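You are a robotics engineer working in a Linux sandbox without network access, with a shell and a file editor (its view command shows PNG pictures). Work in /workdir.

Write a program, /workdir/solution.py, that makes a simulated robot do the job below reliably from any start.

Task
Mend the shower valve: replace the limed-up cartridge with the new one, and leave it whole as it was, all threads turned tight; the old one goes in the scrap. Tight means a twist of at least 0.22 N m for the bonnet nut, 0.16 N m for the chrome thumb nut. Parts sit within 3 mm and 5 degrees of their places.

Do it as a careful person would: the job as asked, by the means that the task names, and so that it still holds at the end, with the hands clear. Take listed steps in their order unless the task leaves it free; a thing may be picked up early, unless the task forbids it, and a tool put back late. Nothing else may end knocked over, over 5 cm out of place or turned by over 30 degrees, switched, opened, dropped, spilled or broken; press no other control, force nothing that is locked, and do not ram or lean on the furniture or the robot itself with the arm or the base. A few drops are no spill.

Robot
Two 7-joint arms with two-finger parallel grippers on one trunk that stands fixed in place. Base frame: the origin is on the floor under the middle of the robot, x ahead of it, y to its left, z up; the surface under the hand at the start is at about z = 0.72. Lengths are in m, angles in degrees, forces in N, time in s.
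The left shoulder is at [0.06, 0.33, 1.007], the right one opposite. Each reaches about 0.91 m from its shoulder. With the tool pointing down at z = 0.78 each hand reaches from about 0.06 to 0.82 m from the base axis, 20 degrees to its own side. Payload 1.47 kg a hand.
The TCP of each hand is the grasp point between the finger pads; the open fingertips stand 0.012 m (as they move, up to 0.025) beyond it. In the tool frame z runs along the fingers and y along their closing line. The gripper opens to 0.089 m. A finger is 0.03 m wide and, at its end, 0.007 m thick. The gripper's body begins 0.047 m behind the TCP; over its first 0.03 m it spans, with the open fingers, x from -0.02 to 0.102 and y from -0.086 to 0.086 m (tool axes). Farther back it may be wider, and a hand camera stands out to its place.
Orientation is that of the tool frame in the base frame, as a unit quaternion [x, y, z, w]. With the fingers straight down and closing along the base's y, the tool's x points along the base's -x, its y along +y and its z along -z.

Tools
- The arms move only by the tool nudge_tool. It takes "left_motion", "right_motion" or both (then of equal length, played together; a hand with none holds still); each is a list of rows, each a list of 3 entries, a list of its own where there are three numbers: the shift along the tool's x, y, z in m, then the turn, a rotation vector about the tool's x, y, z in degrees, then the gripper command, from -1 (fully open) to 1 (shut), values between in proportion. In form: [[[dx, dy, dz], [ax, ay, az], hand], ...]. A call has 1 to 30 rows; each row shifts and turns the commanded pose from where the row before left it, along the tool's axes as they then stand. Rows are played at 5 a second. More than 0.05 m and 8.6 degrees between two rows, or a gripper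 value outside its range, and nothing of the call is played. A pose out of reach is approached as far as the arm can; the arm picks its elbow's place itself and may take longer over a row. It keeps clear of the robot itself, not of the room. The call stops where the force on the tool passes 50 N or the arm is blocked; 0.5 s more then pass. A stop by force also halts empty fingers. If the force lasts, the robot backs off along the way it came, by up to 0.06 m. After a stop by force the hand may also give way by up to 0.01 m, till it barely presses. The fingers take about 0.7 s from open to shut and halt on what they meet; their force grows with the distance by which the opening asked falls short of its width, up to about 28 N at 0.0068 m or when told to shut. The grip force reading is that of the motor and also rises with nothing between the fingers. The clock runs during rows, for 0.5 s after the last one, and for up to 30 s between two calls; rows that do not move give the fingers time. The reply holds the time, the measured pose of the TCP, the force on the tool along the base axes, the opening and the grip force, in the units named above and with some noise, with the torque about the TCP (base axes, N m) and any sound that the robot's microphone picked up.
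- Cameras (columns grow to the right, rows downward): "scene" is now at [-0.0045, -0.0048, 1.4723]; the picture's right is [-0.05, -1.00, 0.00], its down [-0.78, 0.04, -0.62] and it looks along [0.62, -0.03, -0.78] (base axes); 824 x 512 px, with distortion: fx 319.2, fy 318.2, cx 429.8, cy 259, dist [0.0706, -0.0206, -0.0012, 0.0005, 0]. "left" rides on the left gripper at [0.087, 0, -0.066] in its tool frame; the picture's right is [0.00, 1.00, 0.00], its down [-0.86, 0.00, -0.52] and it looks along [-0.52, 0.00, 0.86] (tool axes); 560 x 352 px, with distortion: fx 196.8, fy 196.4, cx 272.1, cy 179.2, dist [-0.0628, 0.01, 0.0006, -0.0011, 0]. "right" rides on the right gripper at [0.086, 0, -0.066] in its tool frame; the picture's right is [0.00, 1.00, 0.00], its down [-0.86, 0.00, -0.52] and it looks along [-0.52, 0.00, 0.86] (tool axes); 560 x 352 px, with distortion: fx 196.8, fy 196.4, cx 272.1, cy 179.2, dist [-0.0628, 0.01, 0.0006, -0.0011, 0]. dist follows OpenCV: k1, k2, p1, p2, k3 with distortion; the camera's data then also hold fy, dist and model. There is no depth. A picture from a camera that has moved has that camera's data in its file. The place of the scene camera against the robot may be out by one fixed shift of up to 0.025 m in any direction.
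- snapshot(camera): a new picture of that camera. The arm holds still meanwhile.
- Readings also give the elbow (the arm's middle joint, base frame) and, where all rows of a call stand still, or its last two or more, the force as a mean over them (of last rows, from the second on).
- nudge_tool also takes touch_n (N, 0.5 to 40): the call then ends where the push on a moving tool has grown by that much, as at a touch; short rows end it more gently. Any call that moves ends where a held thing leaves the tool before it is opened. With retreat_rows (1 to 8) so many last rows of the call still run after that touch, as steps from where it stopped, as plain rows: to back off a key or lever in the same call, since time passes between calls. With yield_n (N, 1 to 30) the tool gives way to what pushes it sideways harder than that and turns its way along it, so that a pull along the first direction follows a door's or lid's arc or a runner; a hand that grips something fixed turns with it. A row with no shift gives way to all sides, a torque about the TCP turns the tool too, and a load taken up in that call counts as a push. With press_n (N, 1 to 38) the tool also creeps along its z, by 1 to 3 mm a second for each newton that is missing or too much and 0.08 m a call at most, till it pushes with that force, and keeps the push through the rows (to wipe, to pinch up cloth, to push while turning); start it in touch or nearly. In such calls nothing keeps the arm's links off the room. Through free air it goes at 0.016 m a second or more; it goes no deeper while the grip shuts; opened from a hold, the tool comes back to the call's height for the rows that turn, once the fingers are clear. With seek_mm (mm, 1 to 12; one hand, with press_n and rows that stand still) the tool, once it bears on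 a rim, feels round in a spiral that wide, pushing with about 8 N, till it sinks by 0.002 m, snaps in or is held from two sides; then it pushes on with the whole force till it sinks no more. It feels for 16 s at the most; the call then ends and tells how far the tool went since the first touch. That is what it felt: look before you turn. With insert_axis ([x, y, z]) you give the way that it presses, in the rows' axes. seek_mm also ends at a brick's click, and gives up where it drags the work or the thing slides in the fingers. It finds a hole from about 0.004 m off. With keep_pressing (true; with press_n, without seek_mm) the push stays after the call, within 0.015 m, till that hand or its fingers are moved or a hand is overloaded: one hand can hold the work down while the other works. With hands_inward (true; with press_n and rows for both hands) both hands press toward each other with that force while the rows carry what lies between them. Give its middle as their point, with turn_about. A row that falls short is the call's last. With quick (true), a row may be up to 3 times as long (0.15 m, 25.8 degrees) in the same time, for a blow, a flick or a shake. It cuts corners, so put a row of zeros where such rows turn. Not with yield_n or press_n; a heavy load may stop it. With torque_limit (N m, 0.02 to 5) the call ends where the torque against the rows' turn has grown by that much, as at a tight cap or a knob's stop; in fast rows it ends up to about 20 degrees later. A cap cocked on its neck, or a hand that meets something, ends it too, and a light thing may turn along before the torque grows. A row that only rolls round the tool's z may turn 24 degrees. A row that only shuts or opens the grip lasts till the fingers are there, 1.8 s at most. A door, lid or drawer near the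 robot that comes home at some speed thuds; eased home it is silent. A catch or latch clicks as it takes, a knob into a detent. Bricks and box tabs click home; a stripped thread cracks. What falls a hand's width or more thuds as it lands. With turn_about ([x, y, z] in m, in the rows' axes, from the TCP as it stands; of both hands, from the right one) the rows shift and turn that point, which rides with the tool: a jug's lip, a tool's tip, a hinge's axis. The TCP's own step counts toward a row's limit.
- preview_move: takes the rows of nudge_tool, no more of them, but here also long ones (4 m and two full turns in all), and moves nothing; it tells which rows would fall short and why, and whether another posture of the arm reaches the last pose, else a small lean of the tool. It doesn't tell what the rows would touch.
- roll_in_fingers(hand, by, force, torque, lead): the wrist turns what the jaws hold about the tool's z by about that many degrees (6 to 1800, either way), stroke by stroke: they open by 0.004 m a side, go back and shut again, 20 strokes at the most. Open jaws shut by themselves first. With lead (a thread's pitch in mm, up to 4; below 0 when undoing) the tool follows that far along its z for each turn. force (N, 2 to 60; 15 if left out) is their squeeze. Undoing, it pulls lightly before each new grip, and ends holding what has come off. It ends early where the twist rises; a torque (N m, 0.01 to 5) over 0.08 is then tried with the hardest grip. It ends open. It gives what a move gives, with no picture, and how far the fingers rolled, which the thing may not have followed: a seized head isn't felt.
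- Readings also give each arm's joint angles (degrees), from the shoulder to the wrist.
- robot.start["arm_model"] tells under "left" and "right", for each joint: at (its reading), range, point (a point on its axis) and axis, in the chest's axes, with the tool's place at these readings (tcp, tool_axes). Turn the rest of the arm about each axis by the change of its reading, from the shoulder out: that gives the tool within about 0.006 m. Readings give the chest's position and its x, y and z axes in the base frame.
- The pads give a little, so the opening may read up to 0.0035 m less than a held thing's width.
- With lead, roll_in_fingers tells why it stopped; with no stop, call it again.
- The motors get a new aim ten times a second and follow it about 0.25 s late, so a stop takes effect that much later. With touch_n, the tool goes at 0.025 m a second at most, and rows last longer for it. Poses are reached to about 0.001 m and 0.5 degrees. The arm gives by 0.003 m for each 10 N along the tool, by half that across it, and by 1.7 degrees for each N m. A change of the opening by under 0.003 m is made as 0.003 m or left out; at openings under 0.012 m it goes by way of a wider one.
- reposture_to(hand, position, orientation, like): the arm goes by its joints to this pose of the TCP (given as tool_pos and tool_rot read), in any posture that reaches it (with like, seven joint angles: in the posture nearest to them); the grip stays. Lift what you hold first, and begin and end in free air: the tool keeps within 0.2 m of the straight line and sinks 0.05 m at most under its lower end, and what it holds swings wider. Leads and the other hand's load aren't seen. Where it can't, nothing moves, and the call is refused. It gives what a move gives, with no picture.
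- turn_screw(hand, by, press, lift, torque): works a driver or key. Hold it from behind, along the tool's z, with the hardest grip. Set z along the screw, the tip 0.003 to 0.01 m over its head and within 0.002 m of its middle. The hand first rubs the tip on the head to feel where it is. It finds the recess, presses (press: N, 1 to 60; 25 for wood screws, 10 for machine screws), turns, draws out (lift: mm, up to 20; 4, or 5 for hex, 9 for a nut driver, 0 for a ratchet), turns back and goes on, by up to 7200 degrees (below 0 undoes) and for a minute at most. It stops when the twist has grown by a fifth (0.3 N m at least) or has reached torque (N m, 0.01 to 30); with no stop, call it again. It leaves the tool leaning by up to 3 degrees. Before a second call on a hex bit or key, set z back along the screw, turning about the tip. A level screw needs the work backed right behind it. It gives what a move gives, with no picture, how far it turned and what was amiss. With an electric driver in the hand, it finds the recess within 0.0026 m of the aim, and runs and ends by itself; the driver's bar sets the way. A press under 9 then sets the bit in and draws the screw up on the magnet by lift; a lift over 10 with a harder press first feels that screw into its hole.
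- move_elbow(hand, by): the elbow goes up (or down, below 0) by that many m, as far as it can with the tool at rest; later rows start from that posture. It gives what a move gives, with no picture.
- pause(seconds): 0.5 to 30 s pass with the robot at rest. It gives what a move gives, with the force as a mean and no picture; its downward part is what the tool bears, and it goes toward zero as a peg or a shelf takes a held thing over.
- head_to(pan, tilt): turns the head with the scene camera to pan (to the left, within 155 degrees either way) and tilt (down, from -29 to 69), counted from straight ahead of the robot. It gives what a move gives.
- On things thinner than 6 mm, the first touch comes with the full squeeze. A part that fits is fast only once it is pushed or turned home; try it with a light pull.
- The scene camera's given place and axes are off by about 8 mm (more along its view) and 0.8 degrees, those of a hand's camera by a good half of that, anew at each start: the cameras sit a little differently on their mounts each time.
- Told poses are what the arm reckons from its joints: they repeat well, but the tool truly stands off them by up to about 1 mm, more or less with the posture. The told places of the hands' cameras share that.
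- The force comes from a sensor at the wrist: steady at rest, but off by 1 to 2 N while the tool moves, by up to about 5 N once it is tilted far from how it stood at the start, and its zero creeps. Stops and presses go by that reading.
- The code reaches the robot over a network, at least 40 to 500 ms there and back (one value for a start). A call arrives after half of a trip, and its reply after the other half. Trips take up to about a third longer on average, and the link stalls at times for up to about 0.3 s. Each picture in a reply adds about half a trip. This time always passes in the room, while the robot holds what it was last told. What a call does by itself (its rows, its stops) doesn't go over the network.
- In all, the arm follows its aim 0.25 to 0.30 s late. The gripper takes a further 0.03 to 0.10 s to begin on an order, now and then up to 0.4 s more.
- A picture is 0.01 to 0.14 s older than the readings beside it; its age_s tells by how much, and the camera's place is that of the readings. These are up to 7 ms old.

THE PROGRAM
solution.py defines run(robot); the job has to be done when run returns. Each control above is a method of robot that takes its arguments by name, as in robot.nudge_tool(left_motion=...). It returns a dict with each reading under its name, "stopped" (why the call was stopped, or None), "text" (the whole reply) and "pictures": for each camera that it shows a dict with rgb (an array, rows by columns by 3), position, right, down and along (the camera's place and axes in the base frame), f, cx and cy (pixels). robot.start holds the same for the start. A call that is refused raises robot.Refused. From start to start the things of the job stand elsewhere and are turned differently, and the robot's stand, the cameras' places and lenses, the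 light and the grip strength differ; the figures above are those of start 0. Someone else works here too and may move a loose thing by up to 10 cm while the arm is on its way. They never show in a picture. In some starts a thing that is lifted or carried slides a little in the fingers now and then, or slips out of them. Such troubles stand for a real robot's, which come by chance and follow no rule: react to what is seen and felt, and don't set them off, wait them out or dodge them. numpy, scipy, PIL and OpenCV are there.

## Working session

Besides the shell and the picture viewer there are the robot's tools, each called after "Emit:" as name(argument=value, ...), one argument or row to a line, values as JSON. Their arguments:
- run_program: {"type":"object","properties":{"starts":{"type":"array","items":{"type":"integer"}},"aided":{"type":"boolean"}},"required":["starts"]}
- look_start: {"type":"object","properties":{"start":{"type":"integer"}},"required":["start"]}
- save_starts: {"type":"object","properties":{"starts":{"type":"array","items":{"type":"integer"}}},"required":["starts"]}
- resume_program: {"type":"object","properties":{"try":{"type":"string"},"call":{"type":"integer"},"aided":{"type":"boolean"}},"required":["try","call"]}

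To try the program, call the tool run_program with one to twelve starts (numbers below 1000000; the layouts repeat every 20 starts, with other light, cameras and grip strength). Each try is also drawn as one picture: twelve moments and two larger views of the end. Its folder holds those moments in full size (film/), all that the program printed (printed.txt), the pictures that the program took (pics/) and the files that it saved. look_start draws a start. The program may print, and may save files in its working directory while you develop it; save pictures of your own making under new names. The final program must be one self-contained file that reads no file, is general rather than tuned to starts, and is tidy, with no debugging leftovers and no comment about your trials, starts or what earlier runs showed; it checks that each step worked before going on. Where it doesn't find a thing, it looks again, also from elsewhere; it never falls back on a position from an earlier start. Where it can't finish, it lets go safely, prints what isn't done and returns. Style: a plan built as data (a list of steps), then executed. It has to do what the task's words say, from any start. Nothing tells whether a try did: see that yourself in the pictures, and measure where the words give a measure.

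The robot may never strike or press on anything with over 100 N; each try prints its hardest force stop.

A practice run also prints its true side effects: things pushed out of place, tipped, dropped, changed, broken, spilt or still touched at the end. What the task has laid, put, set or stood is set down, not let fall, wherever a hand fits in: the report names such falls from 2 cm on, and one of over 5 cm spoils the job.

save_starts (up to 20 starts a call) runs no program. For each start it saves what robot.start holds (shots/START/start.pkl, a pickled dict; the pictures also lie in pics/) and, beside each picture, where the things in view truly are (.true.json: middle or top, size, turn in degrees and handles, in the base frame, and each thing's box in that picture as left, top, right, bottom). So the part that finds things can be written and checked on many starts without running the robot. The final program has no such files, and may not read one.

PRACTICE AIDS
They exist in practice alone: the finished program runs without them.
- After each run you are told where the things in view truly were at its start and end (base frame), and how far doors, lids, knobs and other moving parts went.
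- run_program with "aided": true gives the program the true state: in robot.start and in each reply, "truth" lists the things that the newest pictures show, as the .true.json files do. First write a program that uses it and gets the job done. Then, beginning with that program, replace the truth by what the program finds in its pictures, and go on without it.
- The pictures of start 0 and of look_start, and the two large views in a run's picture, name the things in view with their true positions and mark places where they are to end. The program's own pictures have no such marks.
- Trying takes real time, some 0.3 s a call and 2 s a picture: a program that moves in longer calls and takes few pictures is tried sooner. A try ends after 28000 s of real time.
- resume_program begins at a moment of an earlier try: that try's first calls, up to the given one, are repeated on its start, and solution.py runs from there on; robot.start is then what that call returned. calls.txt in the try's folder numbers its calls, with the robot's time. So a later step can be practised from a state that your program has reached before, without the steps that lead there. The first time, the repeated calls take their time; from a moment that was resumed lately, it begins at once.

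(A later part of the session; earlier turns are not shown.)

```bash
cd /workdir/dev; sed -n 1,360p src/5_job.py
```

```text
# ---------------------------------------------------------------- the work

class Bench:
    """The two arms, and what is known of where things are."""

    def __init__(self, robot):
        self.robot = robot
        self.arms = {name: Arm(robot, name) for name in ("left", "right")}
        self.working = None             # the arm that is over the table
        self.overview = None            # the head camera's picture of how it all began
        self.valve = None
        self.tray = None
        self.clutter = np.zeros((0, 4))     # the leaflet, and spots that turned out not to be free
        self.fitted = set(AS_FOUND)     # the parts on the valve
        self.loose = {}                 # the poses of the parts that stand about
        self.lost = None                # a part whose pose is no longer known, and its last one
        self.blocked = []               # hand poses in which gripping it has failed
        self.covered = []               # lost parts that have to wait till the face plate is off

    # ------------------------------------------------------------ getting about

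    def seat(self, part):
        return (self.arms[part.hand].valve or self.valve) @ Pose(part.seat)

    def obstacles(self, but=None, table=False):
        rows = [self.clutter, posts(VALVE_BODY, self.valve)]
        rows += [[*self.valve.raised(0.015).position, np.inf]] if table else []
        rows += [posts(TRAY_BODY, self.tray)] if self.tray else []
        rows += [posts(part.body, self.seat(part)) for part in self.fitted if part is not but]
        rows += [posts(part.body, pose) for part, pose in self.loose.items() if part is not but]
        return np.vstack(rows)

    def awkwardness(self, arm, pose, gap=None, but=None):
        """Zero for a hand pose that is well within reach and clear of things, else more."""
        body = arm.body(pose, gap)
        room = room_between(body, self.obstacles(but))
        beyond = np.max(np.abs(body[:, 1] - self.valve.position[1]) + body[:, 3]) - TABLE_REACH[2] - 0.06
        return (max(0.02 - room, 0) * 100 + (max(abs(arm.overreach(pose)) - 0.01, 0) + max(beyond, 0)) * 200
                + max(abs(arm.off_middle(pose)) - WRIST_SWING, 0) / 10)

    def route(self, arm, goal):
        """The way to a pose over whatever stands in between; a load is kept as low as that allows.

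        One that could roll is carried behind the pipe, from which it would bounce off the table if it fell."""
        def levelled(pose):
            return [Pose(pose.position, pose.yaw)] if pose.tilt > 10 else []

        def hazard(pose):
            x, y, _ = pose.position - self.valve.position
            return 4 if rolls and x < 0.03 and 0.075 < abs(y) < 0.15 else 1

        start, step, rolls = arm.aim, 0.025 if arm.load else 0.035, arm.load and arm.load.radius < 0.03
        turn = arm.turn_to(start, arm.wound(), goal)
        most = max(170 / max(abs(turn), 170), 0.5)      # of the turn, on one leg of the way
        standing = self.obstacles(table=True)
        lowest = -np.inf if arm.load else max(start.z, goal.z)
        (x0, y0, _), (x1, y1, _) = start.position, goal.position
        ways, routes = [[((x0 + x1) / 2, (y0 + y1) / 2)], [(x0, y1)], [(x1, y0)]], []
        behind = [self.valve.point([0.04, y * arm.side, 0])[:2] for y in (0.06, 0.17)]
        for way in ways + [behind, behind[::-1]] if rolls else ways:
            gone = np.cumsum([apart(a, b) + 0.001 for a, b in zip([(x0, y0)] + way, way + [(x1, y1)])])
            corners = [Pose([*corner, (start.z + goal.z) / 2], start.yaw + turn * share)
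                       for corner, share in zip(way, np.clip(gone / gone[-1], 1 - most, most))]
            stops = [start, *levelled(start), *corners, *levelled(goal), goal]
            across = [start] + [pose for a, b in zip(stops, stops[1:]) for pose in path(a, b, step)]
            for _ in range(2):
                needed = [max(pose.z + rise_to_clear(arm.body(pose), standing, 0.02), lowest) for pose in across]
                heights = np.minimum(np.maximum.accumulate(needed), np.maximum.accumulate(needed[::-1])[::-1])
                heights = maximum_filter1d(np.maximum(heights, np.minimum(start.z, goal.z)), 3)
                across = [arm.within_reach(pose.at_height(z)) for pose, z in zip(across, heights)]
            length = sum(apart(a.position, b.position) * hazard(b) for a, b in zip(across, across[1:]))
            routes.append((length + heights.max() + heights.mean(), across))
        stops = [start] + min(routes, key=lambda route: route[0])[1] + [goal]
        return [start] + [pose for a, b in zip(stops, stops[1:])
                          for pose in path(a, b, 0.02 if apart(a.position, b.position) < 0.01 else 0.036)]

    def cross(self, arm, goal):
        """Goes to a pose by its route, or back again if it is stopped."""
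        poses = self.route(arm, goal)
        arrived = arm.follow(poses[1:])
        self.check_hold(arm)
        if not arrived and difference(arm.pose, goal) > 0.025:
            reached = int(np.argmin([difference(arm.pose, pose) for pose in poses]))
            arm.follow(path(arm.aim, poses[reached], 0.02) + poses[:reached][::-1])
            raise Setback(f"the {arm.name} arm was stopped on its way")

    def travel(self, arm, goal):
        """The same, but it feels its way down where room is short.

        An empty arm first brings its elbow up, lest its shoulder run into a stop."""
        if not arm.load and abs(arm.reading("joint angles")[2]) > 90:
            self.withdraw(arm)
        elif not arm.load and arm.elbow_out > 0.08:
            arm.raise_elbow()
        body, standing = arm.body(goal), self.obstacles()
        rise = rise_to_clear(body, standing, 0.012) if room_between(body, standing) < 0.008 else 0
        self.cross(arm, goal.raised(rise))
        note(f"guarded {rise:.3f}") if rise else 0
        if rise and arm.feel(goal.z, force=3.0, step=0.004):
            self.check_hold(arm)
            raise Setback(f"the {arm.name} hand met something on its way down")

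    def withdraw(self, arm):
        """Takes a hand up and to its own side, out of the other's way and the head camera's."""
        pose = Pose([0.33, 0.42 * arm.side, 1.05], 120 * arm.side)
        if arm.posture is None:
            middle = arm.aim.turned(arm.turn_to(arm.aim, arm.wound(), pose) / 2)
            middle = middle.moved_to(middle.position / 2 + pose.position / 2)
            arm.follow(path(arm.aim, middle, 0.035) + path(middle, pose, 0.035))
        elif arm.reading("joint angles")[5] * arm.posture[5] < 0:      # the wrist has flipped over
            arm.move(arm.within_reach(arm.aim.at_height(pose.z + 0.05)))
            arm.move(arm.aim.moved_to(pose.position).raised(0.05))
        else:
            self.cross(arm, pose)
        arm.raise_elbow()
        arm.posture = arm.posture or list(arm.reading("joint angles"))
        note(f"posture off {np.round(np.subtract(arm.reading('joint angles'), arm.posture))}")
        if np.abs(np.subtract(arm.reading("joint angles"), arm.posture)).max() > 50:
            arm.reposture(pose)

    def use(self, hand):
        arm = self.arms[hand]
        if self.working not in (None, arm):
            self.withdraw(self.working)
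        self.working = arm
        return arm

    def use_nearer(self, part, spot):
        """Uses a part's own arm, unless a spot lies far out for that one and nearer to the other."""
        return self.use(min(self.arms, key=lambda hand: max(apart(spot, self.arms[hand].shoulder), EASY_REACH)
                            + 0.03 * (hand != part.hand)))

    # ------------------------------------------------------------ looking

    def survey(self):
        """Finds the valve, the tray, the leaflet and the new cartridge with the head camera."""
        for arm in self.arms.values():
            self.withdraw(arm)
        for pan, tilt in ((0, 52), (0, 40), (0, 64), (25, 52), (-25, 52)):
            self.robot.head_to(pan=pan, tilt=tilt)
            view = View(self.robot.snapshot(camera="scene")["pictures"]["scene"])
            face = find_arcs(view, (0.5, 0.0), TABLE_HEIGHT + FACE_HEIGHT, 0.4, 0.003)
            if face:
                break
        else:
            raise Trouble("the valve was not found")
        self.overview, self.valve = view, face.at_height(TABLE_HEIGHT)
        self.clutter = find_leaflet(view, self.valve)
        self.tray, _ = find_tray(view, self.valve.position, self.valve.z, 0.7)
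        cartridge = find_blue(view, self.valve, 0.7)
        if cartridge:
            self.loose[NEW_CARTRIDGE] = cartridge

    def correct_survey(self, valve):
        """Moves all that the head camera saw by as much as it had the valve wrong."""
        shift = valve.position - self.valve.position
        self.valve = valve
        self.overview.position += shift
        self.clutter = self.clutter + [*shift, 0]
        self.tray = self.tray and self.tray.moved_to(self.tray.position + shift)
        self.loose = {part: pose.moved_to(pose.position + shift) for part, pose in self.loose.items()}

    def gauge(self, hand):
        """Measures the valve's pose, and the camera's mounting, as one arm reckons them."""
        arm = self.use(hand)
        views = []
        for yaw, offset, height in ((90, 0.04, 0.30), (60, 0.087, 0.23), (90, 0, 0.19), (180, 0.07, 0.19),
                                    (270, 0, 0.19)):
            yaw *= arm.side
            self.travel(arm, Pose(self.valve.position + offset * heading(yaw) + (0, 0, height), yaw))
            view = arm.look()
            face = find_arcs(view, self.valve.position, self.valve.z + FACE_HEIGHT, 0.03 if views else 0.1)
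            if face and not views and not any(other.valve for other in self.arms.values()):
                self.correct_survey(face.at_height(self.valve.z))
            views.append((view, face))
        valve, _ = fit_valve(views, self.valve)

        arm.jaws(0.0)
        above = HANDLE.seat[2] + HANDLE.height + fingertips(0.0)
        self.travel(arm, Pose(valve.point([0, 0, above + 0.02]), 180 * arm.side))
        if not arm.feel(valve.z + above - 0.02, force=2.5, step=0.001):
            raise Setback("the handle was not felt where the pictures show it")
        table = arm.pose.z - above
        arm.move(arm.aim.raised(0.02))
        arm.valve, arm.mount = fit_valve(views, self.valve, table)
        self.correct_survey(arm.valve)

    def viewpoint(self, arm, spot, radius, height, yaw):
        """A hand pose, with about that yaw, from which the camera looks down on a spot."""
        options, standing = [], self.obstacles(table=True)
        for turn, back in product((0, 30, -30, 60, -60, 90, -90, 135, -135, 180), (0, 0.04, 0.08)):
            place = spot + (CAMERA_OFFSET - 0.5 * radius) * heading(yaw + turn) + (-back, 0, height)
            pose = arm.within_reach(Pose(place, yaw + turn))
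            rise = max(rise_to_clear(arm.body(pose), standing, 0.021), 0)
            pose = arm.within_reach(pose.raised(rise))
            cost = abs(turn) / 300 + 5 * rise + 8 * back + 30 * apart(pose.position, place)
            options.append((cost + self.awkwardness(arm, pose), pose))
        return min(options, key=lambda option: option[0])[1]

    def look_for(self, arm, part, guess, reach, extra=0.0, turn=0.0):
        height = max(0.09, part.height + 0.04, 2.2 * part.radius) + extra
        guess = guess.at_height(arm.valve.z)
        yaw = self.best_grip(arm, part, guess).yaw + turn
        self.travel(arm, self.viewpoint(arm, guess.position, part.radius, height, yaw))
        return recognise(arm.look(), part, guess, reach, self.taken(part) + [(self.valve.position, 0.08)])

    def taken(self, but):
        """The places and radii of the other loose parts."""
        return [(pose.position, 0.8 * part.body[0][2]) for part, pose in self.loose.items() if part is not but]

    def locate(self, arm, part):
        """Finds a part that stands on the table, at or near the place where it was last seen."""
        last = self.loose.get(part) or self.valve @ Pose([*part.aside, 0])
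        for reach, extra, turn in ((0.14, 0.0, 0), (0.18, 0.05, 100), (0.18, 0.05, -100)):
            guess, pose = last, self.look_for(arm, part, last, reach, extra, turn)
            for _ in range(3):
                if pose is None:
                    break
                askew = abs(wrap(pose.yaw - guess.yaw)) if part is HANDLE else 0
                self.loose[part] = pose
                if apart(pose.position, guess.position) < 0.012 and askew < 10 and not extra:
                    return pose
                guess, extra = pose, 0.0
                pose = self.look_for(arm, part, guess, 0.14)
        self.loose.pop(part, None)
        self.lost = part, last
        raise Setback(f"the {part.name} no longer stands where it stood")

    def locate_tray(self, arm):
        """Finds the tray from above: where it was last seen, or else anywhere on the arm's side of the table."""
        sighted = self.tray
        for y, x in product((0.45, 0.3, 0.15), (-0.05, 0.1)):
            spot = sighted.position if sighted else self.valve.point([x, y * arm.side, 0])
            self.travel(arm, self.viewpoint(arm, spot, 0.08, 0.24, 240))
            sighted, whole = find_tray(arm.look(), spot, arm.valve.z, 0.3)
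            self.tray = sighted or self.tray
            if whole:
                return
        raise Setback("the scrap tray was not found")

    # ------------------------------------------------------------ holding

    def best_grip(self, arm, part, pose):
        """The hand pose for gripping a part that suits both its place and its seat."""
        def cost(grip):
            places = [pose] if part.thread else [pose, self.seat(part)]
            return sum(self.awkwardness(arm, place @ grip, part.width + 0.016, part) * weight
                       + abs(arm.off_middle(place @ grip) + 60 * arm.side) / 1000
                       for place, weight in zip(places, (1.0, 0.3)))

        return pose @ min((Pose([0, 0, part.hold], yaw) for yaw in part.grips), key=cost)

    def grip(self, arm, part, pose):
        hand = self.best_grip(arm, part, pose)
        arm.jaws(part.width + 0.016)
        above = part.height - part.hold + fingertips(arm.gap)
        self.travel(arm, hand.raised(above + 0.025))
        if arm.feel(hand.z + 0.001, force=4.0, step=0.004):
            raise Setback(f"the fingers met something on their way down to the {part.name}")
        arm.settle(hand)
        arm.jaws(0.0)
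        if abs(arm.gap - part.width) > 0.003:
            raise Setback(f"the fingers did not close on the {part.name}")
        self.note_hold(arm, part, pose)

    def note_hold(self, arm, part, pose):
        """Notes a part's pose in the jaws, which have centred it between them."""
        held = arm.pose.inverse() @ pose
        yaw = 90 * round(held.yaw / 90) if part.width < 0.02 else held.yaw
        arm.load, arm.held, arm.width = part, Pose([held.position[0], 0, held.position[2]], yaw), part.width
        self.loose.pop(part, None)

    def check_hold(self, arm):
        part = arm.load
        if part and arm.gap < arm.width - 0.004:
            self.lost, arm.load = (part, arm.pose @ arm.held), None
            self.fitted.discard(part)
            raise Setback(f"the {part.name} slipped out of the fingers")

    def check_slide(self, arm):
        """Sees with the hand's camera how far the held part has slid down or tipped in the fingers."""
        self.check_hold(arm)
        part, held = arm.load, find_in_hand(arm.look(), arm.load, arm.pose, arm.held)
        if held is None:
            self.lost = part, arm.pose @ arm.held
            raise Setback(f"the {part.name} does not sit square in the fingers")
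        note(f"held {held.position.round(4)} pitch {np.degrees(held.rotation[0, 2]):.1f}")
        arm.held = held

    def release(self, arm):
        """Opens the jaws and rises till the fingers are clear of the part."""
        part, arm.load = arm.load, None
        arm.jaws(arm.gap + 0.014)
        top = posts(part.body, arm.pose @ arm.held)[:, 2].max()
        arm.move(arm.aim.raised(top + 0.01 - arm.body(arm.pose)[:, 2].min()), 0.01)

    def lift_clear(self, arm, force):
        """Lifts the held part straight up, off the valve if it is on it; lets go if it is caught."""
        part, rise = arm.load, 0.015
        if apart((arm.pose @ arm.held).position, self.seat(part).position) < 0.02:
            rise = max(rise, self.valve.z + part.entry + 0.01 - arm.underside)
        caught = arm.feel(arm.aim.z + rise, force, step=0.005)
        self.check_hold(arm)
        if caught:
            self.release(arm)
            raise Setback(f"the {part.name} did not come free")
        self.fitted.discard(part)

    def set_down(self, arm, pose):
        """Stands the held part on a level surface."""
        part, hand = arm.load, pose @ arm.held.inverse()
        self.travel(arm, hand.raised(0.045))
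        lowest = pose.z + part.hold - 0.012
        touched = arm.feel(hand.z + 0.012, force=3.0, step=0.004) or arm.feel(lowest, force=2.0, step=0.001)
        self.check_hold(arm)
        if arm.underside > pose.z + 0.004:
            self.check_slide(arm)
        if arm.underside > pose.z + 0.004 or not touched:
            self.clutter = np.vstack([self.clutter, posts(part.body, pose)])
            self.lost = part, pose
            raise Setback(f"the {part.name} did not come to stand where it should")
        self.loose[part] = Pose([*(arm.pose @ arm.held).position[:2], pose.z], (arm.pose @ arm.held).yaw)
        self.release(arm)

    def free_spot(self, arm, rotation):
        """A pose, clear of all else, in which the held part rests on the table with that rotation but for its yaw."""
        part, standing, options = arm.load, self.obstacles(), []
        laid = Pose(rotation=rotation) @ Pose([0, 0, -part.height / 2])
        laid = laid.raised(-part.bottom(laid))
        hand = laid @ arm.held.inverse()
        regrip = min(regrips(part, laid), key=lambda option: option[0], default=None) if laid.tilt > 30 else None
        lean, nearest = np.sin(np.radians(hand.tilt)), -0.11 if laid.tilt < 10 else -0.05
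        for x, y, side in product(np.arange(-0.1, 0.13, 0.02), np.arange(0.18, 0.56, 0.02), (1, -1)):
            spot = arm.valve @ Pose([x, y * side, 0])
            room = room_between(posts(part.body, spot @ laid, -1), standing)
            far = max(apart(spot.position, user.shoulder) for user in (arm, self.arms[part.hand])) - EASY_REACH
            cost = 100 * (max(0.035 - room, 0) + max(nearest - x + part.radius, 0) + max(far, 0))
            options.append((cost + 3 * apart((x, y * side), part.aside) + 2 * (side != arm.side), spot))
        spots = sorted(options, key=lambda option: option[0])[:60 if regrip or lean > 0.3 else 20]
        options = []
        for (cost, spot), turn in product(spots, range(-180, 180, 30)):
            spot = spot.turned(turn)
            cost += self.awkwardness(arm, spot @ hand) + lean * abs(abs(arm.off_middle(spot @ hand)) - 70) / 60
            if regrip:
                cost += self.awkwardness(arm, spot @ regrip[1]) + abs(arm.off_middle(spot @ regrip[1])) / 150
            options.append((cost + abs(turn) / 1000, spot))
        return min(options, key=lambda option: option[0])[1] @ laid

    def put_aside(self, arm):
        """Stands the held part on a free spot of the table."""
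        self.set_down(arm, self.free_spot(arm, np.eye(3)))

    # ------------------------------------------------------------ threads and seats

    def unscrew(self, arm, part):
        thread, turned = part.thread, 0.0
        hand = self.seat(part).raised(part.hold)
        while turned < 3 * 360 * thread.length / (thread.pitch / 1000):
            rolled, why = arm.roll(by=-1800, force=30, lead=-thread.pitch)
```

```bash
cd /workdir/dev; sed -n 361,720p src/5_job.py; cat src/6_plan.py
```

```text
            turned += max(rolled, 90)
            if "come off" in why and abs(arm.gap - part.width) < 0.003:
                arm.jaws(0.0)
                self.note_hold(arm, part, Pose(self.seat(part).raised(thread.length).position, arm.pose.yaw))
                return
            arm.jaws(part.width + 0.012)
            risen = min(turned / 360 * thread.pitch / 1000, thread.length)
            arm.settle(Pose(hand.raised(risen).position, arm.aim.yaw))
        raise Setback(f"the {part.name} did not come off its thread")

    def screw_down(self, arm, part):
        thread, turned = part.thread, 0.0
        hand = self.seat(part).raised(part.hold)
        arm.load = None
        if arm.held.z < -part.hold - 0.002:
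            arm.jaws(part.width + 0.012)
            arm.settle(Pose(hand.raised(thread.length).position, arm.aim.yaw))
        while True:
            rolled, why = arm.roll(by=1800, force=30, lead=thread.pitch, torque=thread.tight + 0.05)
            turned += max(rolled, 90)
            arm.jaws(part.width + 0.012)
            left = 0.0 if "twist" in why else max(thread.length - turned / 360 * thread.pitch / 1000, 0)
            arm.settle(Pose(hand.raised(left).position, arm.aim.yaw))
            if "twist" in why:
                return
            if turned > 2 * 360 * thread.length / (thread.pitch / 1000):
                raise Setback(f"the {part.name} did not catch on its thread")

    def tighten(self, arm, part):
        """Turns a nut on in small steps, in a full grip, till the wrist at rest bears enough twist."""
        hand, still = self.seat(part).raised(part.hold), (np.zeros(3), np.zeros(3))
        for margin in (0.07, 0.05, 0.03):
            arm.move(Pose(hand.position, arm.aim.yaw - np.clip(arm.wound(), -170, 170) / 2))
            arm.settle(Pose(hand.position, arm.aim.yaw))
            wanted, borne = arm.twist + part.thread.tight + margin, 0
            arm.jaws(0.0)
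            for _ in range(25):
                arm.play([(np.zeros(3), np.array([0, 0, -2.0])), still])
                borne += arm.twist >= wanted
                if borne == 3:
                    break
            arm.aim = arm.pose
            arm.jaws(part.width + 0.012)
            if borne == 3:
                return
        raise Setback(f"the {part.name} did not come tight")

    def insert(self, arm, part):
        """Lowers the held part onto its seat or its thread, feeling for the way if it catches."""
        seat = self.seat(part).raised(part.thread.length if part.thread else 0.0)
        if part.thread:
            seat = seat.turned(arm.aim.yaw - arm.wound() + arm.held.yaw - seat.yaw)
        entry, lowest = seat.at_height(self.valve.z + part.entry + 0.005), seat.z + part.hold - 0.004

        def seated():
            self.check_hold(arm)
            return arm.underside < seat.z + 0.002

        self.travel(arm, entry.raised(0.025) @ arm.held.inverse())
        for turn in (0, 3, -3):
            self.check_slide(arm)
            if arm.held.z < -part.hold - 0.02:
                raise Setback(f"the {part.name} has slid to the very fingertips")
            arm.settle(entry.turned(turn) @ arm.held.inverse(), 0.0005)
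            arm.feel(lowest, force=4.0, step=0.0015)
            if not seated():
                self.check_slide(arm)
            if not seated():
                arm.rest(5, press_n=8, seek_mm=3)
                upright = entry.turned(turn).moved_to((arm.pose @ arm.held).position)
                arm.move(upright @ arm.held.inverse())
            if not seated():
                arm.feel(lowest, force=6.0, step=0.0015)
            self.fitted.add(part)
            if seated():
                return
            self.lift_clear(arm, 12.0)
        raise Setback(f"the {part.name} would not go onto its seat")

    def standing_proud(self, arm, part):
        """Presses lightly on a fitted part's top; gives how far above its place that is."""
        gap = 0.55 * part.width if part.width > 0.02 else 0.0
        top = Pose(self.seat(part).raised(part.height + fingertips(gap)).position, arm.aim.yaw)
        arm.move(arm.aim.at_height(top.z + 0.018), 0.01)
        arm.jaws(gap)
        arm.move(top.raised(0.018))
        arm.feel(top.z - 0.006, force=4.0, step=0.0015)
        proud = arm.pose.z - top.z
        arm.move(top.raised(0.02), 0.01)
        return proud

    # ------------------------------------------------------------ the steps

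    def lift_off(self, arm, part):
        self.grip(arm, part, self.seat(part))
        if part.thread:
            arm.load = None
            self.unscrew(arm, part)
        self.lift_clear(arm, 12.0 if part.thread else 35.0)

    def take_off(self, part):
        """Takes a part off the valve and stands it on the table."""
        arm = self.use(part.hand)
        if part in self.fitted:
            self.lift_off(arm, part)
        if arm.load:
            self.put_aside(arm)

    def scrap(self, part):
        """Takes a part off the valve and stands it in the tray."""
        arm = self.use(part.hand)
        if part in self.fitted:
            self.lift_off(arm, part)
        if not arm.load:
            self.grip(arm, part, self.locate(arm, part))
        self.locate_tray(arm)
        poses = [Pose(self.tray.position + (0, 0, TRAY_FLOOR), yaw) for yaw in range(0, 360, 30)]
        self.set_down(arm, min(poses, key=lambda pose: self.awkwardness(arm, pose.raised(0.06) @ arm.held.inverse())
                               + abs(wrap(pose.yaw - arm.held.yaw - arm.aim.yaw)) / 1000))
        self.locate_tray(arm)
        if apart(self.loose[part].position, self.tray.position) > min(TRAY_SIZE) / 2 - part.radius:
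            raise Setback(f"the {part.name} does not stand in the tray")

    def fit(self, part):
        """Puts a part from the table onto the valve; a nut is turned tight."""
        arm = self.use(part.hand)
        if arm.load:
            self.put_aside(arm)
        if part in self.fitted:
            self.take_off(part)
        self.grip(arm, part, self.locate(arm, part))
        self.insert(arm, part)
        if part.thread:
            self.screw_down(arm, part)
            self.tighten(arm, part)
        else:
            self.release(arm)
        proud = self.standing_proud(arm, part)
        note(f"proud {proud * 1000:.1f}")
        if abs(proud) > 0.002:
            raise Setback(f"the {part.name} is {proud * 1000:.0f} mm off its height")
        if part is HANDLE:
            seat = self.seat(part)
            self.travel(arm, self.viewpoint(arm, seat.position, part.radius, 0.11, arm.aim.yaw))
            pose = recognise(arm.look(), part, seat, 0.01)
            note(f"handle yaw {pose and pose.yaw - seat.yaw}")
            if pose is None or abs(wrap(pose.yaw - seat.yaw)) > 3 or apart(pose.position, seat.position) > 0.002:
                raise Setback("the handle does not sit as it did")

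    def gather(self):
        """Picks up the fallen parts that the face plate has covered."""
        while self.covered:
            self.lost = self.covered.pop()
            self.recover()

    def clear_hands(self):
        if self.working:
            self.withdraw(self.working)
            self.working = None

    # ------------------------------------------------------------ when things go wrong

    def floors(self, part):
        """A function that lists the heights on which a fallen part may rest near a place."""
        standing, seat, entry = self.obstacles(), self.seat(part), self.valve.z + part.entry
        standing = standing[(standing[:, 3] > 0.015) & (standing[:, 2] < self.valve.z + 0.14)]

        def near(place):
            heights = [self.valve.z, *standing[np.hypot(*(standing[:, :2] - place).T) < standing[:, 3] + 0.02, 2]]
            if apart(place, seat.position) < 0.015 + 0.45 * part.span:
                heights += [*np.arange(seat.z, entry, 0.008), entry]
            heights = np.sort(heights)
            return heights[np.diff(heights, prepend=0) > 0.0035]

        return near

    def vacant(self, part, lie):
        """Whether nothing else is known to be where a fallen part seems to lie, nor another part right under it."""
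        on_seat = apart(lie, self.seat(part).position) < 0.025
        solid = np.vstack([posts(VALVE_BODY, self.valve), self.clutter + (0.02, 0, -0.035, 0)])
        if not on_seat and room_between(np.array([[*lie[:3], -0.006]]), solid) < 0:
            return False
        others = [(other, self.seat(other)) for other in self.fitted - {OLD_CARTRIDGE, NEW_CARTRIDGE}]
        return all(np.linalg.norm((lie[:3] - pose.point(other.middle)) * (1, 1, on_seat)) > 0.8 * other.body[0][2]
                   for other, pose in others + list(self.loose.items()))

    def sightings(self, part, spot, reach, height):
        """Looks at a spot from three sides; gives the pictures and the lies in which they may show a part."""
        arm = self.use_nearer(part, spot)
        views, middle = [], -arm.off_middle(Pose(spot))
        for turn in (-105, 0, 105):
            self.travel(arm, self.viewpoint(arm, spot, 0.75 * (height + 0.066), height, middle + turn))
            views.append(arm.look())
        return views, [lie for lie in scan(views, part, spot, reach, self.floors(part)) if self.vacant(part, lie)]

    def examine(self, part, spot):
        """Looks from close by for a fallen part at a spot; gives how clearly it shows there, and its pose."""
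        clearest, best = 0.0, None
        for _ in range(2):
            views, lies = self.sightings(part, spot, part.span + 0.012, max(0.09, 1.6 * part.span))
            lie, clear, _ = likeliest_lie(views, part, lies, self.floors(part)) if lies else (None, 0, 0)
            note(f"close {lie is not None and lie.round(4).tolist()} {clear:.2f}")
            if clear < 0.25 or not self.vacant(part, lie):
                break
            if clear > clearest - 0.1:
                clearest, best = max(clear, clearest), lying(part, lie)
            spot, aimed_at = np.array([*lie[:2], max(part.bottom(lying(part, lie)), self.valve.z)]), spot
            if np.linalg.norm(spot - aimed_at) < 0.02:
                break
        return clearest, best

    def leads(self, part, last):
        """Spots where a lost part may lie, each with whether more than the hand's camera speaks for it.

        They are: where it was, what is new to the head camera, and what the hand's sees from higher up."""
        for arm in self.arms.values():
            arm.jaws(FULL_OPENING)
        if apart(last.position, self.seat(part).position) < 0.015:
            yield self.seat(part).position, True
        elif part.bottom(last) < self.valve.z + 0.025:
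            yield np.array([*last.point(part.middle)[:2], self.valve.z]), True
        self.clear_hands()
        view = View(self.robot.snapshot(camera="scene")["pictures"]["scene"])
        view.position = self.overview.position
        known = [self.clutter + (0.03, 0, 0, 0)] + [posts(other.body, self.seat(other)) for other in AS_FOUND]
        known += [posts(other.body, pose) for other, pose in self.loose.items()]
        places = find_changes(self.overview, view, self.valve, np.vstack(known))
        yield from [(place - (0, 0, 0.01), True) for place in places
                    if any(-0.07 < arm.overreach(Pose(place)) < 0.15 for arm in self.arms.values())][:4]
        sides = [self.valve.point([0.04, y * self.arms[part.hand].side, 0]) for y in (0.3, -0.3)]
        for spot in (last.at_height(self.valve.z).position, self.valve.position, *sides):
            views, lies = self.sightings(part, spot, 0.15, 0.23)
            fits = sorted((fit_lie(views, part, lie) for lie in distinct(lies, part, 10)), key=lambda fit: -fit[1])
            note(f"wide {[(f[0].round(3).tolist(), round(float(f[1]), 2)) for f in fits[:4]]}")
            for lie in [lie for lie, clear, _ in fits if clear > 0.25 and self.vacant(part, lie)][:3]:
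                yield np.array([*lie[:2], part.bottom(lying(part, lie))]), False

    def search(self, part, last):
        """The pose of a part however it lies, or None; a doubtful sighting counts only if none is better."""
        found = []
        for spot, likely in self.leads(part, last):
            clear, pose = self.examine(part, spot)
            if clear + 0.08 * likely > 0.4:
                failures = sum(apart(hand.position, pose.point(part.middle)) < 0.04 for hand in self.blocked)
                found.append((clear + 0.08 * likely - 0.1 * failures, pose))
                if found[-1][0] > 0.47:
                    break
        return max(found, key=lambda sighting: sighting[0])[1] if found else None

    def lay_down(self, arm, pitch):
        """Sets the held part on a free spot, with the hand at a pitch; how it comes to rest is yet to be seen."""
        for _ in range(3):
            there = self.free_spot(arm, turn_y(pitch) @ arm.held.rotation) @ arm.held.inverse()
            self.travel(arm, there.raised(0.035))
            if not arm.feel(there.z + 0.012, force=3.0, step=0.004):
                arm.feel(there.z - 0.005, force=2.0, step=0.001)
            self.check_hold(arm)
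            if arm.pose.z < there.z + 0.012:
                break
            self.clutter = np.vstack([self.clutter, posts(arm.load.body, arm.pose @ arm.held)])
        self.lost = arm.load, arm.pose @ arm.held
        self.release(arm)

    def turn_up(self, arm, part, pose):
        """Takes a fallen part and sets it on a free spot, upright or else on its side."""
        def cost(option):
            merit, hand, width, _ = option
            awkwardness = self.awkwardness(arm, hand, width + 0.012)
            tried = sum(difference(hand, other) < 0.025 for other in self.blocked)
            return merit + awkwardness + 3 * max(awkwardness - 1.8, 0) + 2 * tried

        options = list(regrips(part, pose))
        if not options:
            raise Setback(f"the {part.name} lies so that it cannot be gripped")
        _, hand, width, pitch = min(options, key=cost)
        note(f"regrip {_:.2f} awk {self.awkwardness(arm, hand, width + 0.012):.2f} tilt {hand.tilt:.0f} width {width} end {pitch}")
        self.blocked.append(hand)
        arm.jaws(width + 0.012)
        self.travel(arm, hand.raised(0.04))
        arm.settle(hand.raised(0.04))
        if arm.feel(hand.z, force=3.0, step=0.002) and arm.pose.z > hand.z + 0.0075:
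            raise Setback(f"the fingers met something on their way down to the {part.name}")
        arm.jaws(0.0)
        if abs(arm.gap - width) > 0.005:
            raise Setback(f"the fingers did not close on the {part.name}")
        arm.load, arm.held, arm.width = part, arm.pose.inverse() @ pose, arm.gap
        self.lift_clear(arm, 12.0)
        self.blocked = []
        self.lay_down(arm, pitch)

    def stands_ready(self, part, pose):
        """Whether a part stands upright on the bare table, where it is easy for its own arm to grip."""
        arm, in_tray = self.arms[part.hand], self.tray and apart(pose.position, self.tray.position) < 0.09
        if pose.tilt > 4 or pose.z > self.valve.z + 0.003 or in_tray:
            return False
        return self.awkwardness(arm, self.best_grip(arm, part, pose), part.width + 0.016) < 1

    def recover(self):
        """Finds the lost part and brings it upright onto the table, unless it has fallen onto its seat."""
        part = self.lost[0]
        seat = self.seat(part)
        if self.working and self.working.load:
            self.lay_down(self.working, 0.0)
        for _ in range(2 * ATTEMPTS):
            pose = self.search(*self.lost)
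            if PLATE in self.fitted and (pose is None or len(self.blocked) > 2):
                self.covered.append(self.lost)
                self.lost, self.blocked = None, []
                raise Covered(f"the {part.name} cannot be got at with the face plate on")
            pose = pose or self.search(*self.lost)
            if pose is None:
                raise Trouble(f"the {part.name} was not found")
            if pose.tilt < 4 and apart(pose.position, seat.position) < 0.004 and pose.z < seat.z + 0.008:
                self.fitted.add(part)
            elif self.stands_ready(part, pose):
                self.loose[part] = Pose(pose.position, (pose if part is HANDLE else self.lost[1]).yaw)
            else:
                self.lost = part, pose
                self.turn_up(self.use_nearer(part, pose.position), part, pose)
                continue
            self.lost, self.blocked = None, []
            return
        raise Trouble(f"the {part.name} could not be stood upright")

    def back_off(self):
        """After a setback: an empty hand opens if it is shut on something, and the hand rises."""
        arm = self.working
        if arm is None:
            return
        arm.aim = arm.pose
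        if not arm.load and arm.opening == 0:
            arm.jaws(arm.gap + 0.014)
        joint = arm.side * arm.reading("joint angles")[6]
        unwind = -15 * np.sign(joint) if abs(joint) > 170 else 0
        arm.move(arm.aim.raised(0.04).turned(unwind), 0.005, touch_n=20.0)

    def give_up(self):
        """Sets what is held on the table and takes the hands clear."""
        arm = self.working
        for _ in range(2):
            try:
                if arm and arm.load:
                    self.lay_down(arm, 0.0)
                self.clear_hands()
                return
            except (Setback, self.robot.Refused):
                self.back_off()


# ---------------------------------------------------------------- the plan

MEASURE = [
    ("find the valve", Bench.survey),
    ("measure it with the right hand", Bench.gauge, "right"),
    ("measure it with the left hand", Bench.gauge, "left"),
]
UNCOVER = [
    ("take off the handle", Bench.take_off, HANDLE),
    ("take off the stop ring", Bench.take_off, RING),
    ("undo the left thumb nut", Bench.take_off, LEFT_NUT),
    ("undo the right thumb nut", Bench.take_off, RIGHT_NUT),
    ("take off the face plate", Bench.take_off, PLATE),
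    ("pick up what has fallen under it", Bench.gather),
]
MEND = [
    ("undo the bonnet nut", Bench.take_off, BONNET),
    ("put the old cartridge in the scrap", Bench.scrap, OLD_CARTRIDGE),
    ("fit the new cartridge", Bench.fit, NEW_CARTRIDGE),
    ("screw on the bonnet nut", Bench.fit, BONNET),
]
COVER = [
    ("fit the face plate", Bench.fit, PLATE),
    ("screw on the right thumb nut", Bench.fit, RIGHT_NUT),
    ("screw on the left thumb nut", Bench.fit, LEFT_NUT),
    ("fit the stop ring", Bench.fit, RING),
    ("fit the handle", Bench.fit, HANDLE),
    ("take the hands clear", Bench.clear_hands),
]
PLAN = MEASURE + UNCOVER + MEND + COVER


def carry_out(bench, words, action, *arguments):
    for _ in range(ATTEMPTS):
        try:
            if bench.lost:
                bench.recover()
            return action(bench, *arguments)
        except (Setback, bench.robot.Refused) as setback:
            print(f"{words}: {setback}")
            bench.back_off()
    raise Trouble(f"{ATTEMPTS} attempts failed")


def run(robot):
    bench, steps = Bench(robot), list(PLAN)
    while steps:
        try:
            carry_out(bench, *steps[0])
            del steps[0]
        except Covered as covered:
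            print(f"{steps[0][0]}: {covered}")
            steps = [step for step in PLAN if step in UNCOVER + steps + COVER]
        except Trouble as trouble:
            bench.give_up()
            print(f"Stopped: {trouble}. Not done: {'; '.join(words for words, *_ in steps)}.")
            return
    print("The valve is mended.")
```

```bash
cd /workdir/dev; ls /workdir/runs/040_start95; cat hook.py | head -80; grep -n 'ROLL\|TROUBLE' /workdir/runs/040_start95/trace.txt; grep -n 'scrap' /workdir/runs/040_start95/trace.txt | head -20
```

```text
calls.txt
film
film.png
p006.pkl
p008.pkl
p010.pkl
p012.pkl
p014.pkl
p016.pkl
p024.pkl
p026.pkl
p028.pkl
p030.pkl
p032.pkl
p1000.pkl
p1005.pkl
p1020.pkl
p1022.pkl
p1024.pkl
p1026.pkl
p1029.pkl
p1031.pkl
p1033.pkl
p1035.pkl
p1037.pkl
p1039.pkl
p1041.pkl
p1044.pkl
p1046.pkl
p1051.pkl
p1053.pkl
p1056.pkl
p1059.pkl
p1061.pkl
p1064.pkl
p108.pkl
p1082.pkl
p1084.pkl
p1086.pkl
p1088.pkl
p1090.pkl
p1092.pkl
p1096.pkl
p110.pkl
p1113.pkl
p1115.pkl
p1117.pkl
p1119.pkl
p112.pkl
p1122.pkl
p1124.pkl
p1126.pkl
p1128.pkl
p1130.pkl
p1132.pkl
p1134.pkl
p1136.pkl
p1138.pkl
p114.pkl
p1141.pkl
p1143.pkl
p1145.pkl
p1148.pkl
p1150.pkl
p1152.pkl
p1155.pkl
p1157.pkl
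p1159.pkl
p1161.pkl
p1163.pkl
p1165.pkl
p1168.pkl
p1170.pkl
p1172.pkl
p1174.pkl
p1176.pkl
p1178.pkl
p1180.pkl
p1182.pkl
p1184.pkl
p1187.pkl
p1189.pkl
p1191.pkl
p1193.pkl
p1195.pkl
p1197.pkl
p1199.pkl
p1201.pkl
p1203.pkl
p1206.pkl
p1208.pkl
p1210.pkl
p1215.pkl
p1217.pkl
p1219.pkl
p1222.pkl
p1224.pkl
p1227.pkl
p1231.pkl
p1233.pkl
p1235.pkl
p1258.pkl
p1260.pkl
p1262.pkl
p1264.pkl
p1267.pkl
p1269.pkl
p127.pkl
p1271.pkl
p1273.pkl
p1275.pkl
p1277.pkl
p1279.pkl
p1281.pkl
p1283.pkl
p1286.pkl
p1288.pkl
p129.pkl
p1290.pkl
p1293.pkl
p1295.pkl
p1297.pkl
p1299.pkl
p1301.pkl
p1303.pkl
p1305.pkl
p1307.pkl
p1309.pkl
p131.pkl
p1312.pkl
p1314.pkl
p1316.pkl
p1319.pkl
p1321.pkl
p1323.pkl
p1325.pkl
p1327.pkl
p1329.pkl
p1332.pkl
p1334.pkl
p1336.pkl
p1339.pkl
p1341.pkl
p1343.pkl
p1348.pkl
p1350.pkl
p1353.pkl
p1358.pkl
p1360.pkl
p1362.pkl
p1366.pkl
p1368.pkl
p1370.pkl
p1374.pkl
p1376.pkl
p1378.pkl
p1383.pkl
p1385.pkl
p1387.pkl
p1389.pkl
p1392.pkl
p1394.pkl
p1396.pkl
p1398.pkl
p1400.pkl
p1402.pkl
p1404.pkl
p1406.pkl
p1408.pkl
p141.pkl
p1411.pkl
p1413.pkl
p1415.pkl
p1418.pkl
p1420.pkl
p1422.pkl
p1424.pkl
p1426.pkl
p1428.pkl
p143.pkl
p1431.pkl
p1433.pkl
p1435.pkl
p1437.pkl
p1439.pkl
p1441.pkl
p1444.pkl
p1446.pkl
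p1448.pkl
p145.pkl
p1453.pkl
p1456.pkl
p1459.pkl
p1462.pkl
p1466.pkl
p1470.pkl
p1475.pkl
p1483.pkl
p149.pkl
p1499.pkl
p151.pkl
p1517.pkl
p1519.pkl
p1521.pkl
p1523.pkl
p1526.pkl
p1528.pkl
p153.pkl
p1530.pkl
p1532.pkl
p1534.pkl
p1536.pkl
p1538.pkl
p1540.pkl
p1542.pkl
p1547.pkl
p1549.pkl
p155.pkl
p1552.pkl
p1555.pkl
p1557.pkl
p1559.pkl
p1561.pkl
p1563.pkl
p1565.pkl
p1567.pkl
p1569.pkl
p157.pkl
p1571.pkl
p1575.pkl
p1577.pkl
p1579.pkl
p1582.pkl
p1584.pkl
p1586.pkl
p1589.pkl
p1591.pkl
p1593.pkl
p1597.pkl
p1599.pkl
p160.pkl
p1601.pkl
p1606.pkl
p1610.pkl
p1613.pkl
p1617.pkl
p1619.pkl
p162.pkl
p1621.pkl
p1624.pkl
p1626.pkl
p1628.pkl
p1632.pkl
p1634.pkl
p1636.pkl
p164.pkl
p1659.pkl
p166.pkl
p1661.pkl
p1663.pkl
p1665.pkl
p1668.pkl
p1670.pkl
p1672.pkl
p1674.pkl
p1676.pkl
p1678.pkl
p168.pkl
p1680.pkl
p1682.pkl
p1684.pkl
p1689.pkl
p1693.pkl
p1695.pkl
p1698.pkl
p170.pkl
p1700.pkl
p1702.pkl
p1705.pkl
p1707.pkl
p1709.pkl
p1712.pkl
p1714.pkl
p1716.pkl
p172.pkl
p1720.pkl
p1722.pkl
p1724.pkl
p1729.pkl
p1732.pkl
p1735.pkl
p1738.pkl
p174.pkl
p1741.pkl
p1743.pkl
p1746.pkl
p1748.pkl
p1750.pkl
p1754.pkl
p1756.pkl
p1758.pkl
p1761.pkl
p1763.pkl
p1765.pkl
p1768.pkl
p177.pkl
p1770.pkl
p1772.pkl
p1778.pkl
p1780.pkl
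p1782.pkl
p1784.pkl
p1787.pkl
p1789.pkl
p179.pkl
p1791.pkl
p1793.pkl
p1795.pkl
p1797.pkl
p1799.pkl
p1801.pkl
p1803.pkl
p1808.pkl
p181.pkl
p1812.pkl
p1814.pkl
p1816.pkl
p1818.pkl
p1820.pkl
p1823.pkl
p1825.pkl
p1827.pkl
p1830.pkl
p1832.pkl
p1834.pkl
p1838.pkl
p184.pkl
p1840.pkl
p1842.pkl
p1847.pkl
p1851.pkl
p1856.pkl
p186.pkl
p1860.pkl
p1862.pkl
p1864.pkl
p1867.pkl
p1869.pkl
p1871.pkl
p1873.pkl
p1875.pkl
p1877.pkl
p188.pkl
p1881.pkl
p1883.pkl
p1885.pkl
p1888.pkl
p1890.pkl
p1892.pkl
p1894.pkl
p1896.pkl
p1898.pkl
p190.pkl
p1904.pkl
p1912.pkl
p192.pkl
p194.pkl
p196.pkl
p198.pkl
p200.pkl
p203.pkl
p205.pkl
p207.pkl
p210.pkl
p212.pkl
p214.pkl
p217.pkl
p219.pkl
p221.pkl
p224.pkl
p226.pkl
p228.pkl
p231.pkl
p233.pkl
p235.pkl
p237.pkl
p239.pkl
p241.pkl
p244.pkl
p246.pkl
p248.pkl
p251.pkl
p253.pkl
p255.pkl
p260.pkl
p262.pkl
p264.pkl
p267.pkl
p269.pkl
p271.pkl
p285.pkl
p287.pkl
p289.pkl
p293.pkl
p295.pkl
p297.pkl
p299.pkl
p302.pkl
p304.pkl
p306.pkl
p308.pkl
p310.pkl
p312.pkl
p314.pkl
p316.pkl
p318.pkl
p321.pkl
p323.pkl
p325.pkl
p328.pkl
p330.pkl
p332.pkl
p335.pkl
p337.pkl
p339.pkl
p341.pkl
p343.pkl
p345.pkl
p348.pkl
p350.pkl
p352.pkl
p355.pkl
p357.pkl
p359.pkl
p362.pkl
p364.pkl
p366.pkl
p369.pkl
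p371.pkl
p373.pkl
p375.pkl
p377.pkl
p379.pkl
p381.pkl
p383.pkl
p385.pkl
p388.pkl
p390.pkl
p392.pkl
p395.pkl
p397.pkl
p399.pkl
p404.pkl
p406.pkl
p408.pkl
p411.pkl
p413.pkl
p415.pkl
p420.pkl
p422.pkl
p424.pkl
p445.pkl
p447.pkl
p449.pkl
p459.pkl
p461.pkl
p463.pkl
p473.pkl
p475.pkl
p477.pkl
p481.pkl
p483.pkl
p485.pkl
p487.pkl
p490.pkl
p492.pkl
p494.pkl
p496.pkl
p498.pkl
p500.pkl
p502.pkl
p504.pkl
p506.pkl
p509.pkl
p511.pkl
p513.pkl
p516.pkl
p518.pkl
p520.pkl
p523.pkl
p525.pkl
p527.pkl
p529.pkl
p531.pkl
p533.pkl
p536.pkl
p538.pkl
p540.pkl
p543.pkl
p545.pkl
p547.pkl
p549.pkl
p551.pkl
p553.pkl
p556.pkl
p558.pkl
p560.pkl
p563.pkl
p565.pkl
p567.pkl
p569.pkl
p571.pkl
p573.pkl
p578.pkl
p580.pkl
p582.pkl
p585.pkl
p587.pkl
p589.pkl
p616.pkl
p618.pkl
p620.pkl
p622.pkl
p625.pkl
p627.pkl
p629.pkl
p631.pkl
p633.pkl
p635.pkl
p657.pkl
p659.pkl
p661.pkl
p678.pkl
p680.pkl
p682.pkl
p684.pkl
p686.pkl
p688.pkl
p707.pkl
p709.pkl
p711.pkl
p713.pkl
p723.pkl
p740.pkl
p757.pkl
p759.pkl
p761.pkl
p763.pkl
p766.pkl
p768.pkl
p770.pkl
p772.pkl
p774.pkl
p776.pkl
p778.pkl
p780.pkl
p782.pkl
p787.pkl
p789.pkl
p791.pkl
p794.pkl
p796.pkl
p798.pkl
p811.pkl
p813.pkl
p815.pkl
p818.pkl
p821.pkl
p823.pkl
p825.pkl
p828.pkl
p830.pkl
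p832.pkl
p834.pkl
p836.pkl
p838.pkl
p840.pkl
p842.pkl
p844.pkl
p849.pkl
p852.pkl
p857.pkl
p860.pkl
p862.pkl
p864.pkl
p880.pkl
p882.pkl
p884.pkl
p901.pkl
p903.pkl
p905.pkl
p907.pkl
p909.pkl
p911.pkl
p915.pkl
p932.pkl
p934.pkl
p936.pkl
p938.pkl
p942.pkl
p944.pkl
p946.pkl
p948.pkl
p950.pkl
p952.pkl
p954.pkl
p956.pkl
p958.pkl
p961.pkl
p963.pkl
p965.pkl
p968.pkl
p970.pkl
p972.pkl
p990.pkl
p992.pkl
p994.pkl
p996.pkl
p998.pkl
pics
printed.txt
solution.py
trace.txt


# ================================================================ development only
import pickle, time, traceback, sys as _sys
_log = open('trace.txt', 'w')
def note(text):
    _log.write('      * %s\n' % text); _log.flush()

class Spy:
    def __init__(s, robot):
        s.r = robot; s.start = robot.start; s.Refused = robot.Refused; s.n = 0; s.last = robot.start; s.seen = {}; s.rel = None
    def __getattr__(s, name):
        def call(**k):
            s.n += 1
            who = [f.name for f in traceback.extract_stack()[:-1] if f.name not in ('play', 'follow', '<module>', 'run', '_run', 'carry_out', 'carry', 'rest', 'move', 'look', 'cross')][-3:]
            drop = globals().get('DROPS', {}).get(getattr(s, 'step', None))
            if drop and name == 'nudge_tool' and s.bench.working and s.bench.working.load and drop[0] in who and who[-1] == (drop[3] if len(drop) > 3 else 'travel'):
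                arm = s.bench.working; key = arm.name + '_motion'; rows = k[key]; del DROPS[s.step]
                rng = np.random.default_rng(int(abs(s.start['left_tool_pos'][0] * 1e4 + s.start['right_tool_pos'][1] * 1e5)) + s.n)
                at = min(int(rng.uniform(*drop[1:3]) * len(rows)), len(rows) - 1)
                wide = 1 - 2 * (arm.load.width + 0.006) / FULL_OPENING
                at = min(at, 26); rows = rows[:at] + [[a, b, wide] for a, b, _ in rows[at:at + 3]]
                s.r.nudge_tool(**{key: rows + [[[0, 0, 0], [0, 0, 0], wide]]}); note('DROP %s at row %d of %d' % (arm.load.name, at, len(k[key])))
                r = s.r.nudge_tool(**{key: [[[0, 0, 0], [0, 0, 0], 1]]}); r['stopped'] = 'the held thing left the tool'
                fake = r
            else: fake = None
            try: r = fake or getattr(s.r, name)(**k)
            except s.r.Refused as e:
                note('REFUSED %s %s' % (name, e)); raise
            if name == 'snapshot':
                d = dict(r['pictures'][k['camera']]); b = s.bench; arm = b.arms.get(k['camera'])
                d['rgb'] = cv2.imencode('.png', d['rgb'])[1]
                d.update(truth=r.get('truth'), who=who, step=s.step, readings={a: v for a, v in s.last.items() if a != 'pictures'})
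                if arm: d.update(mount=arm.mount, table=arm.valve and arm.valve.z, held=arm.load and (arm.load.name, arm.held.position, arm.held.rotation))
                pickle.dump(d, open('p%03d.pkl' % s.n, 'wb'))
                _log.write('%d snap %s %s\n' % (s.n, k['camera'], '>'.join(who)))
            else:
                s.last = r
                h = k.get('hand') or ('left' if 'left_motion' in k else 'right')
                R = Rot.from_quat(r[h + '_tool_rot']).as_matrix() @ TOOL_AXES
                e = Rot.from_matrix(R).as_euler('xyz', degrees=True)
                extra = [x for x in r['text'].split('\n') if not x.startswith(('left_', 'right_', 'chest', 'head pan', 'time_s')) and 'joints allow' not in x and x.strip()]
                extra = ' | '.join(extra).replace("; the commanded pose now lies on the row's line, as far along as the tool got", '').replace('the force on the tool changed by as much as was asked', 'touch')
                _log.write('%d t%.0f %s %s p %.4f %.4f %.4f e %.1f %.1f %.1f F %.1f %.1f %.1f Tz %.2f g %.4f %.0f j7 %.0f %s\n' % (
                    s.n, r['time_s'], h[0], '>'.join(who), *r[h + '_tool_pos'], *e, *r[h + '_wrist_force'], r[h + '_wrist_torque'][2], r[h + '_finger_gap'], r[h + '_gripper_force'], r[h + '_joint angles'][6], extra[:300]))
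            for t in r.get('truth') or []:
                c = np.array(t.get('centre', t.get('top'))); key = t['name']
                old = s.seen.setdefault(key, [])
                if not any(np.abs(c - o[0]).max() < 0.0015 and abs(wrap(t['yaw'] - o[1])) < 3 and abs((t.get('tilt') or 0) - o[2]) < 2 for o in old):
                    old.append((c, t['yaw'], t.get('tilt') or 0)); del old[:-(3 if 'thumb' in key else 1)]
                    if s.n > 1: _log.write('        T %s %.3f %.3f %.3f y%.0f t%s\n' % (key, *c, t['yaw'], t.get('tilt')))
            _log.flush()
            return r
        return call

_run, _carry_out, _init, _locate = run, carry_out, Bench.__init__, Bench.locate
def carry_out(bench, words, *a):
    bench.robot.step = words; _log.write('== %s\n' % words)
    if words == globals().get('STOP_AT'): raise SystemExit
    return _carry_out(bench, words, *a)
def _i(self, robot):
    _init(self, robot); robot.bench = self
Bench.__init__ = _i
def _l(self, arm, part):
    p = _locate(self, arm, part); note('located %s %.4f %.4f yaw %.1f' % (part.name, *p.position[:2], p.yaw)); return p
Bench.locate = _l
_print = print
def print(*a):
    note('PRINT ' + ' '.join(map(str, a))); _print(*a)
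def run(robot):
    spy = Spy(robot); t = time.process_time()
    try: _run(spy)
    except SystemExit: pass
    except Exception: print(traceback.format_exc())
    for a in spy.bench.arms.values():
        if a.valve: note('valve %s %s %.2f mount %s' % (a.name, a.valve.position.round(4), a.valve.yaw, a.mount.round(4)))
    note('cpu %.0f' % (time.process_time() - t))
110:      * ROLL x=0.00 s=0.153 end=[0.155, -0.285, 0.007] dist=0.153 tilt=0 over=[0.0, 0.1]
145:      * ROLL x=0.00 s=0.120 end=[0.096, 0.389, 0.007] dist=0.235 tilt=180 over=[0.0, 0.22]
994:      * ROLL x=0.00 s=0.120 end=[0.009, -0.181, 0.007] dist=0.037 tilt=180 over=[0.0, 0.0]
1221:      * ROLL x=0.00 s=0.061 end=[0.061, 0.168, 0.007] dist=0.07 tilt=180 over=[0.0, 0.02]
1336:      * ROLL x=0.00 s=0.128 end=[0.037, -0.208, 0.007] dist=0.04 tilt=180 over=[0.0, 0.0]
1458:      * ROLL x=0.00 s=0.072 end=[] dist=[] tilt=[] over=[]
1887:      * TROUBLE pick up what has fallen under it the left thumb nut was not found
1944:      * ROLL x=0.00 s=0.123 end=[] dist=[] tilt=[] over=[]
2406:      * TROUBLE pick up what has fallen under it the right thumb nut was not found
141:        T scrap 0.639 0.411 0.724 y-89 tNone
142:        T scrap tray 0.639 0.411 0.735 y-89 t0
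742:        T scrap 0.640 0.417 0.724 y-82 tNone
743:        T scrap tray 0.640 0.417 0.735 y-82 t0
746:        T scrap 0.640 0.417 0.738 y-82 tNone
747:        T scrap tray 0.640 0.417 0.749 y-82 t0
750:        T scrap 0.608 0.676 0.798 y-1 tNone
751:        T scrap tray 0.597 0.675 0.802 y-1 t72
755:        T scrap 0.608 0.675 0.793 y-1 tNone
756:        T scrap tray 0.598 0.675 0.796 y-1 t72
759:        T scrap 0.619 0.279 0.787 y-31 tNone
760:        T scrap tray 0.615 0.281 0.798 y-31 t19
763:        T scrap 0.617 0.280 0.813 y-31 tNone
764:        T scrap tray 0.608 0.285 0.816 y-31 t72
769:        T scrap 0.618 0.280 0.796 y-31 tNone
770:        T scrap tray 0.609 0.285 0.800 y-31 t72
773:        T scrap 0.618 0.279 0.793 y-31 tNone
774:        T scrap tray 0.608 0.285 0.796 y-31 t72
777:        T scrap 0.386 0.536 0.798 y60 tNone
778:        T scrap tray 0.383 0.530 0.806 y60 t42
```

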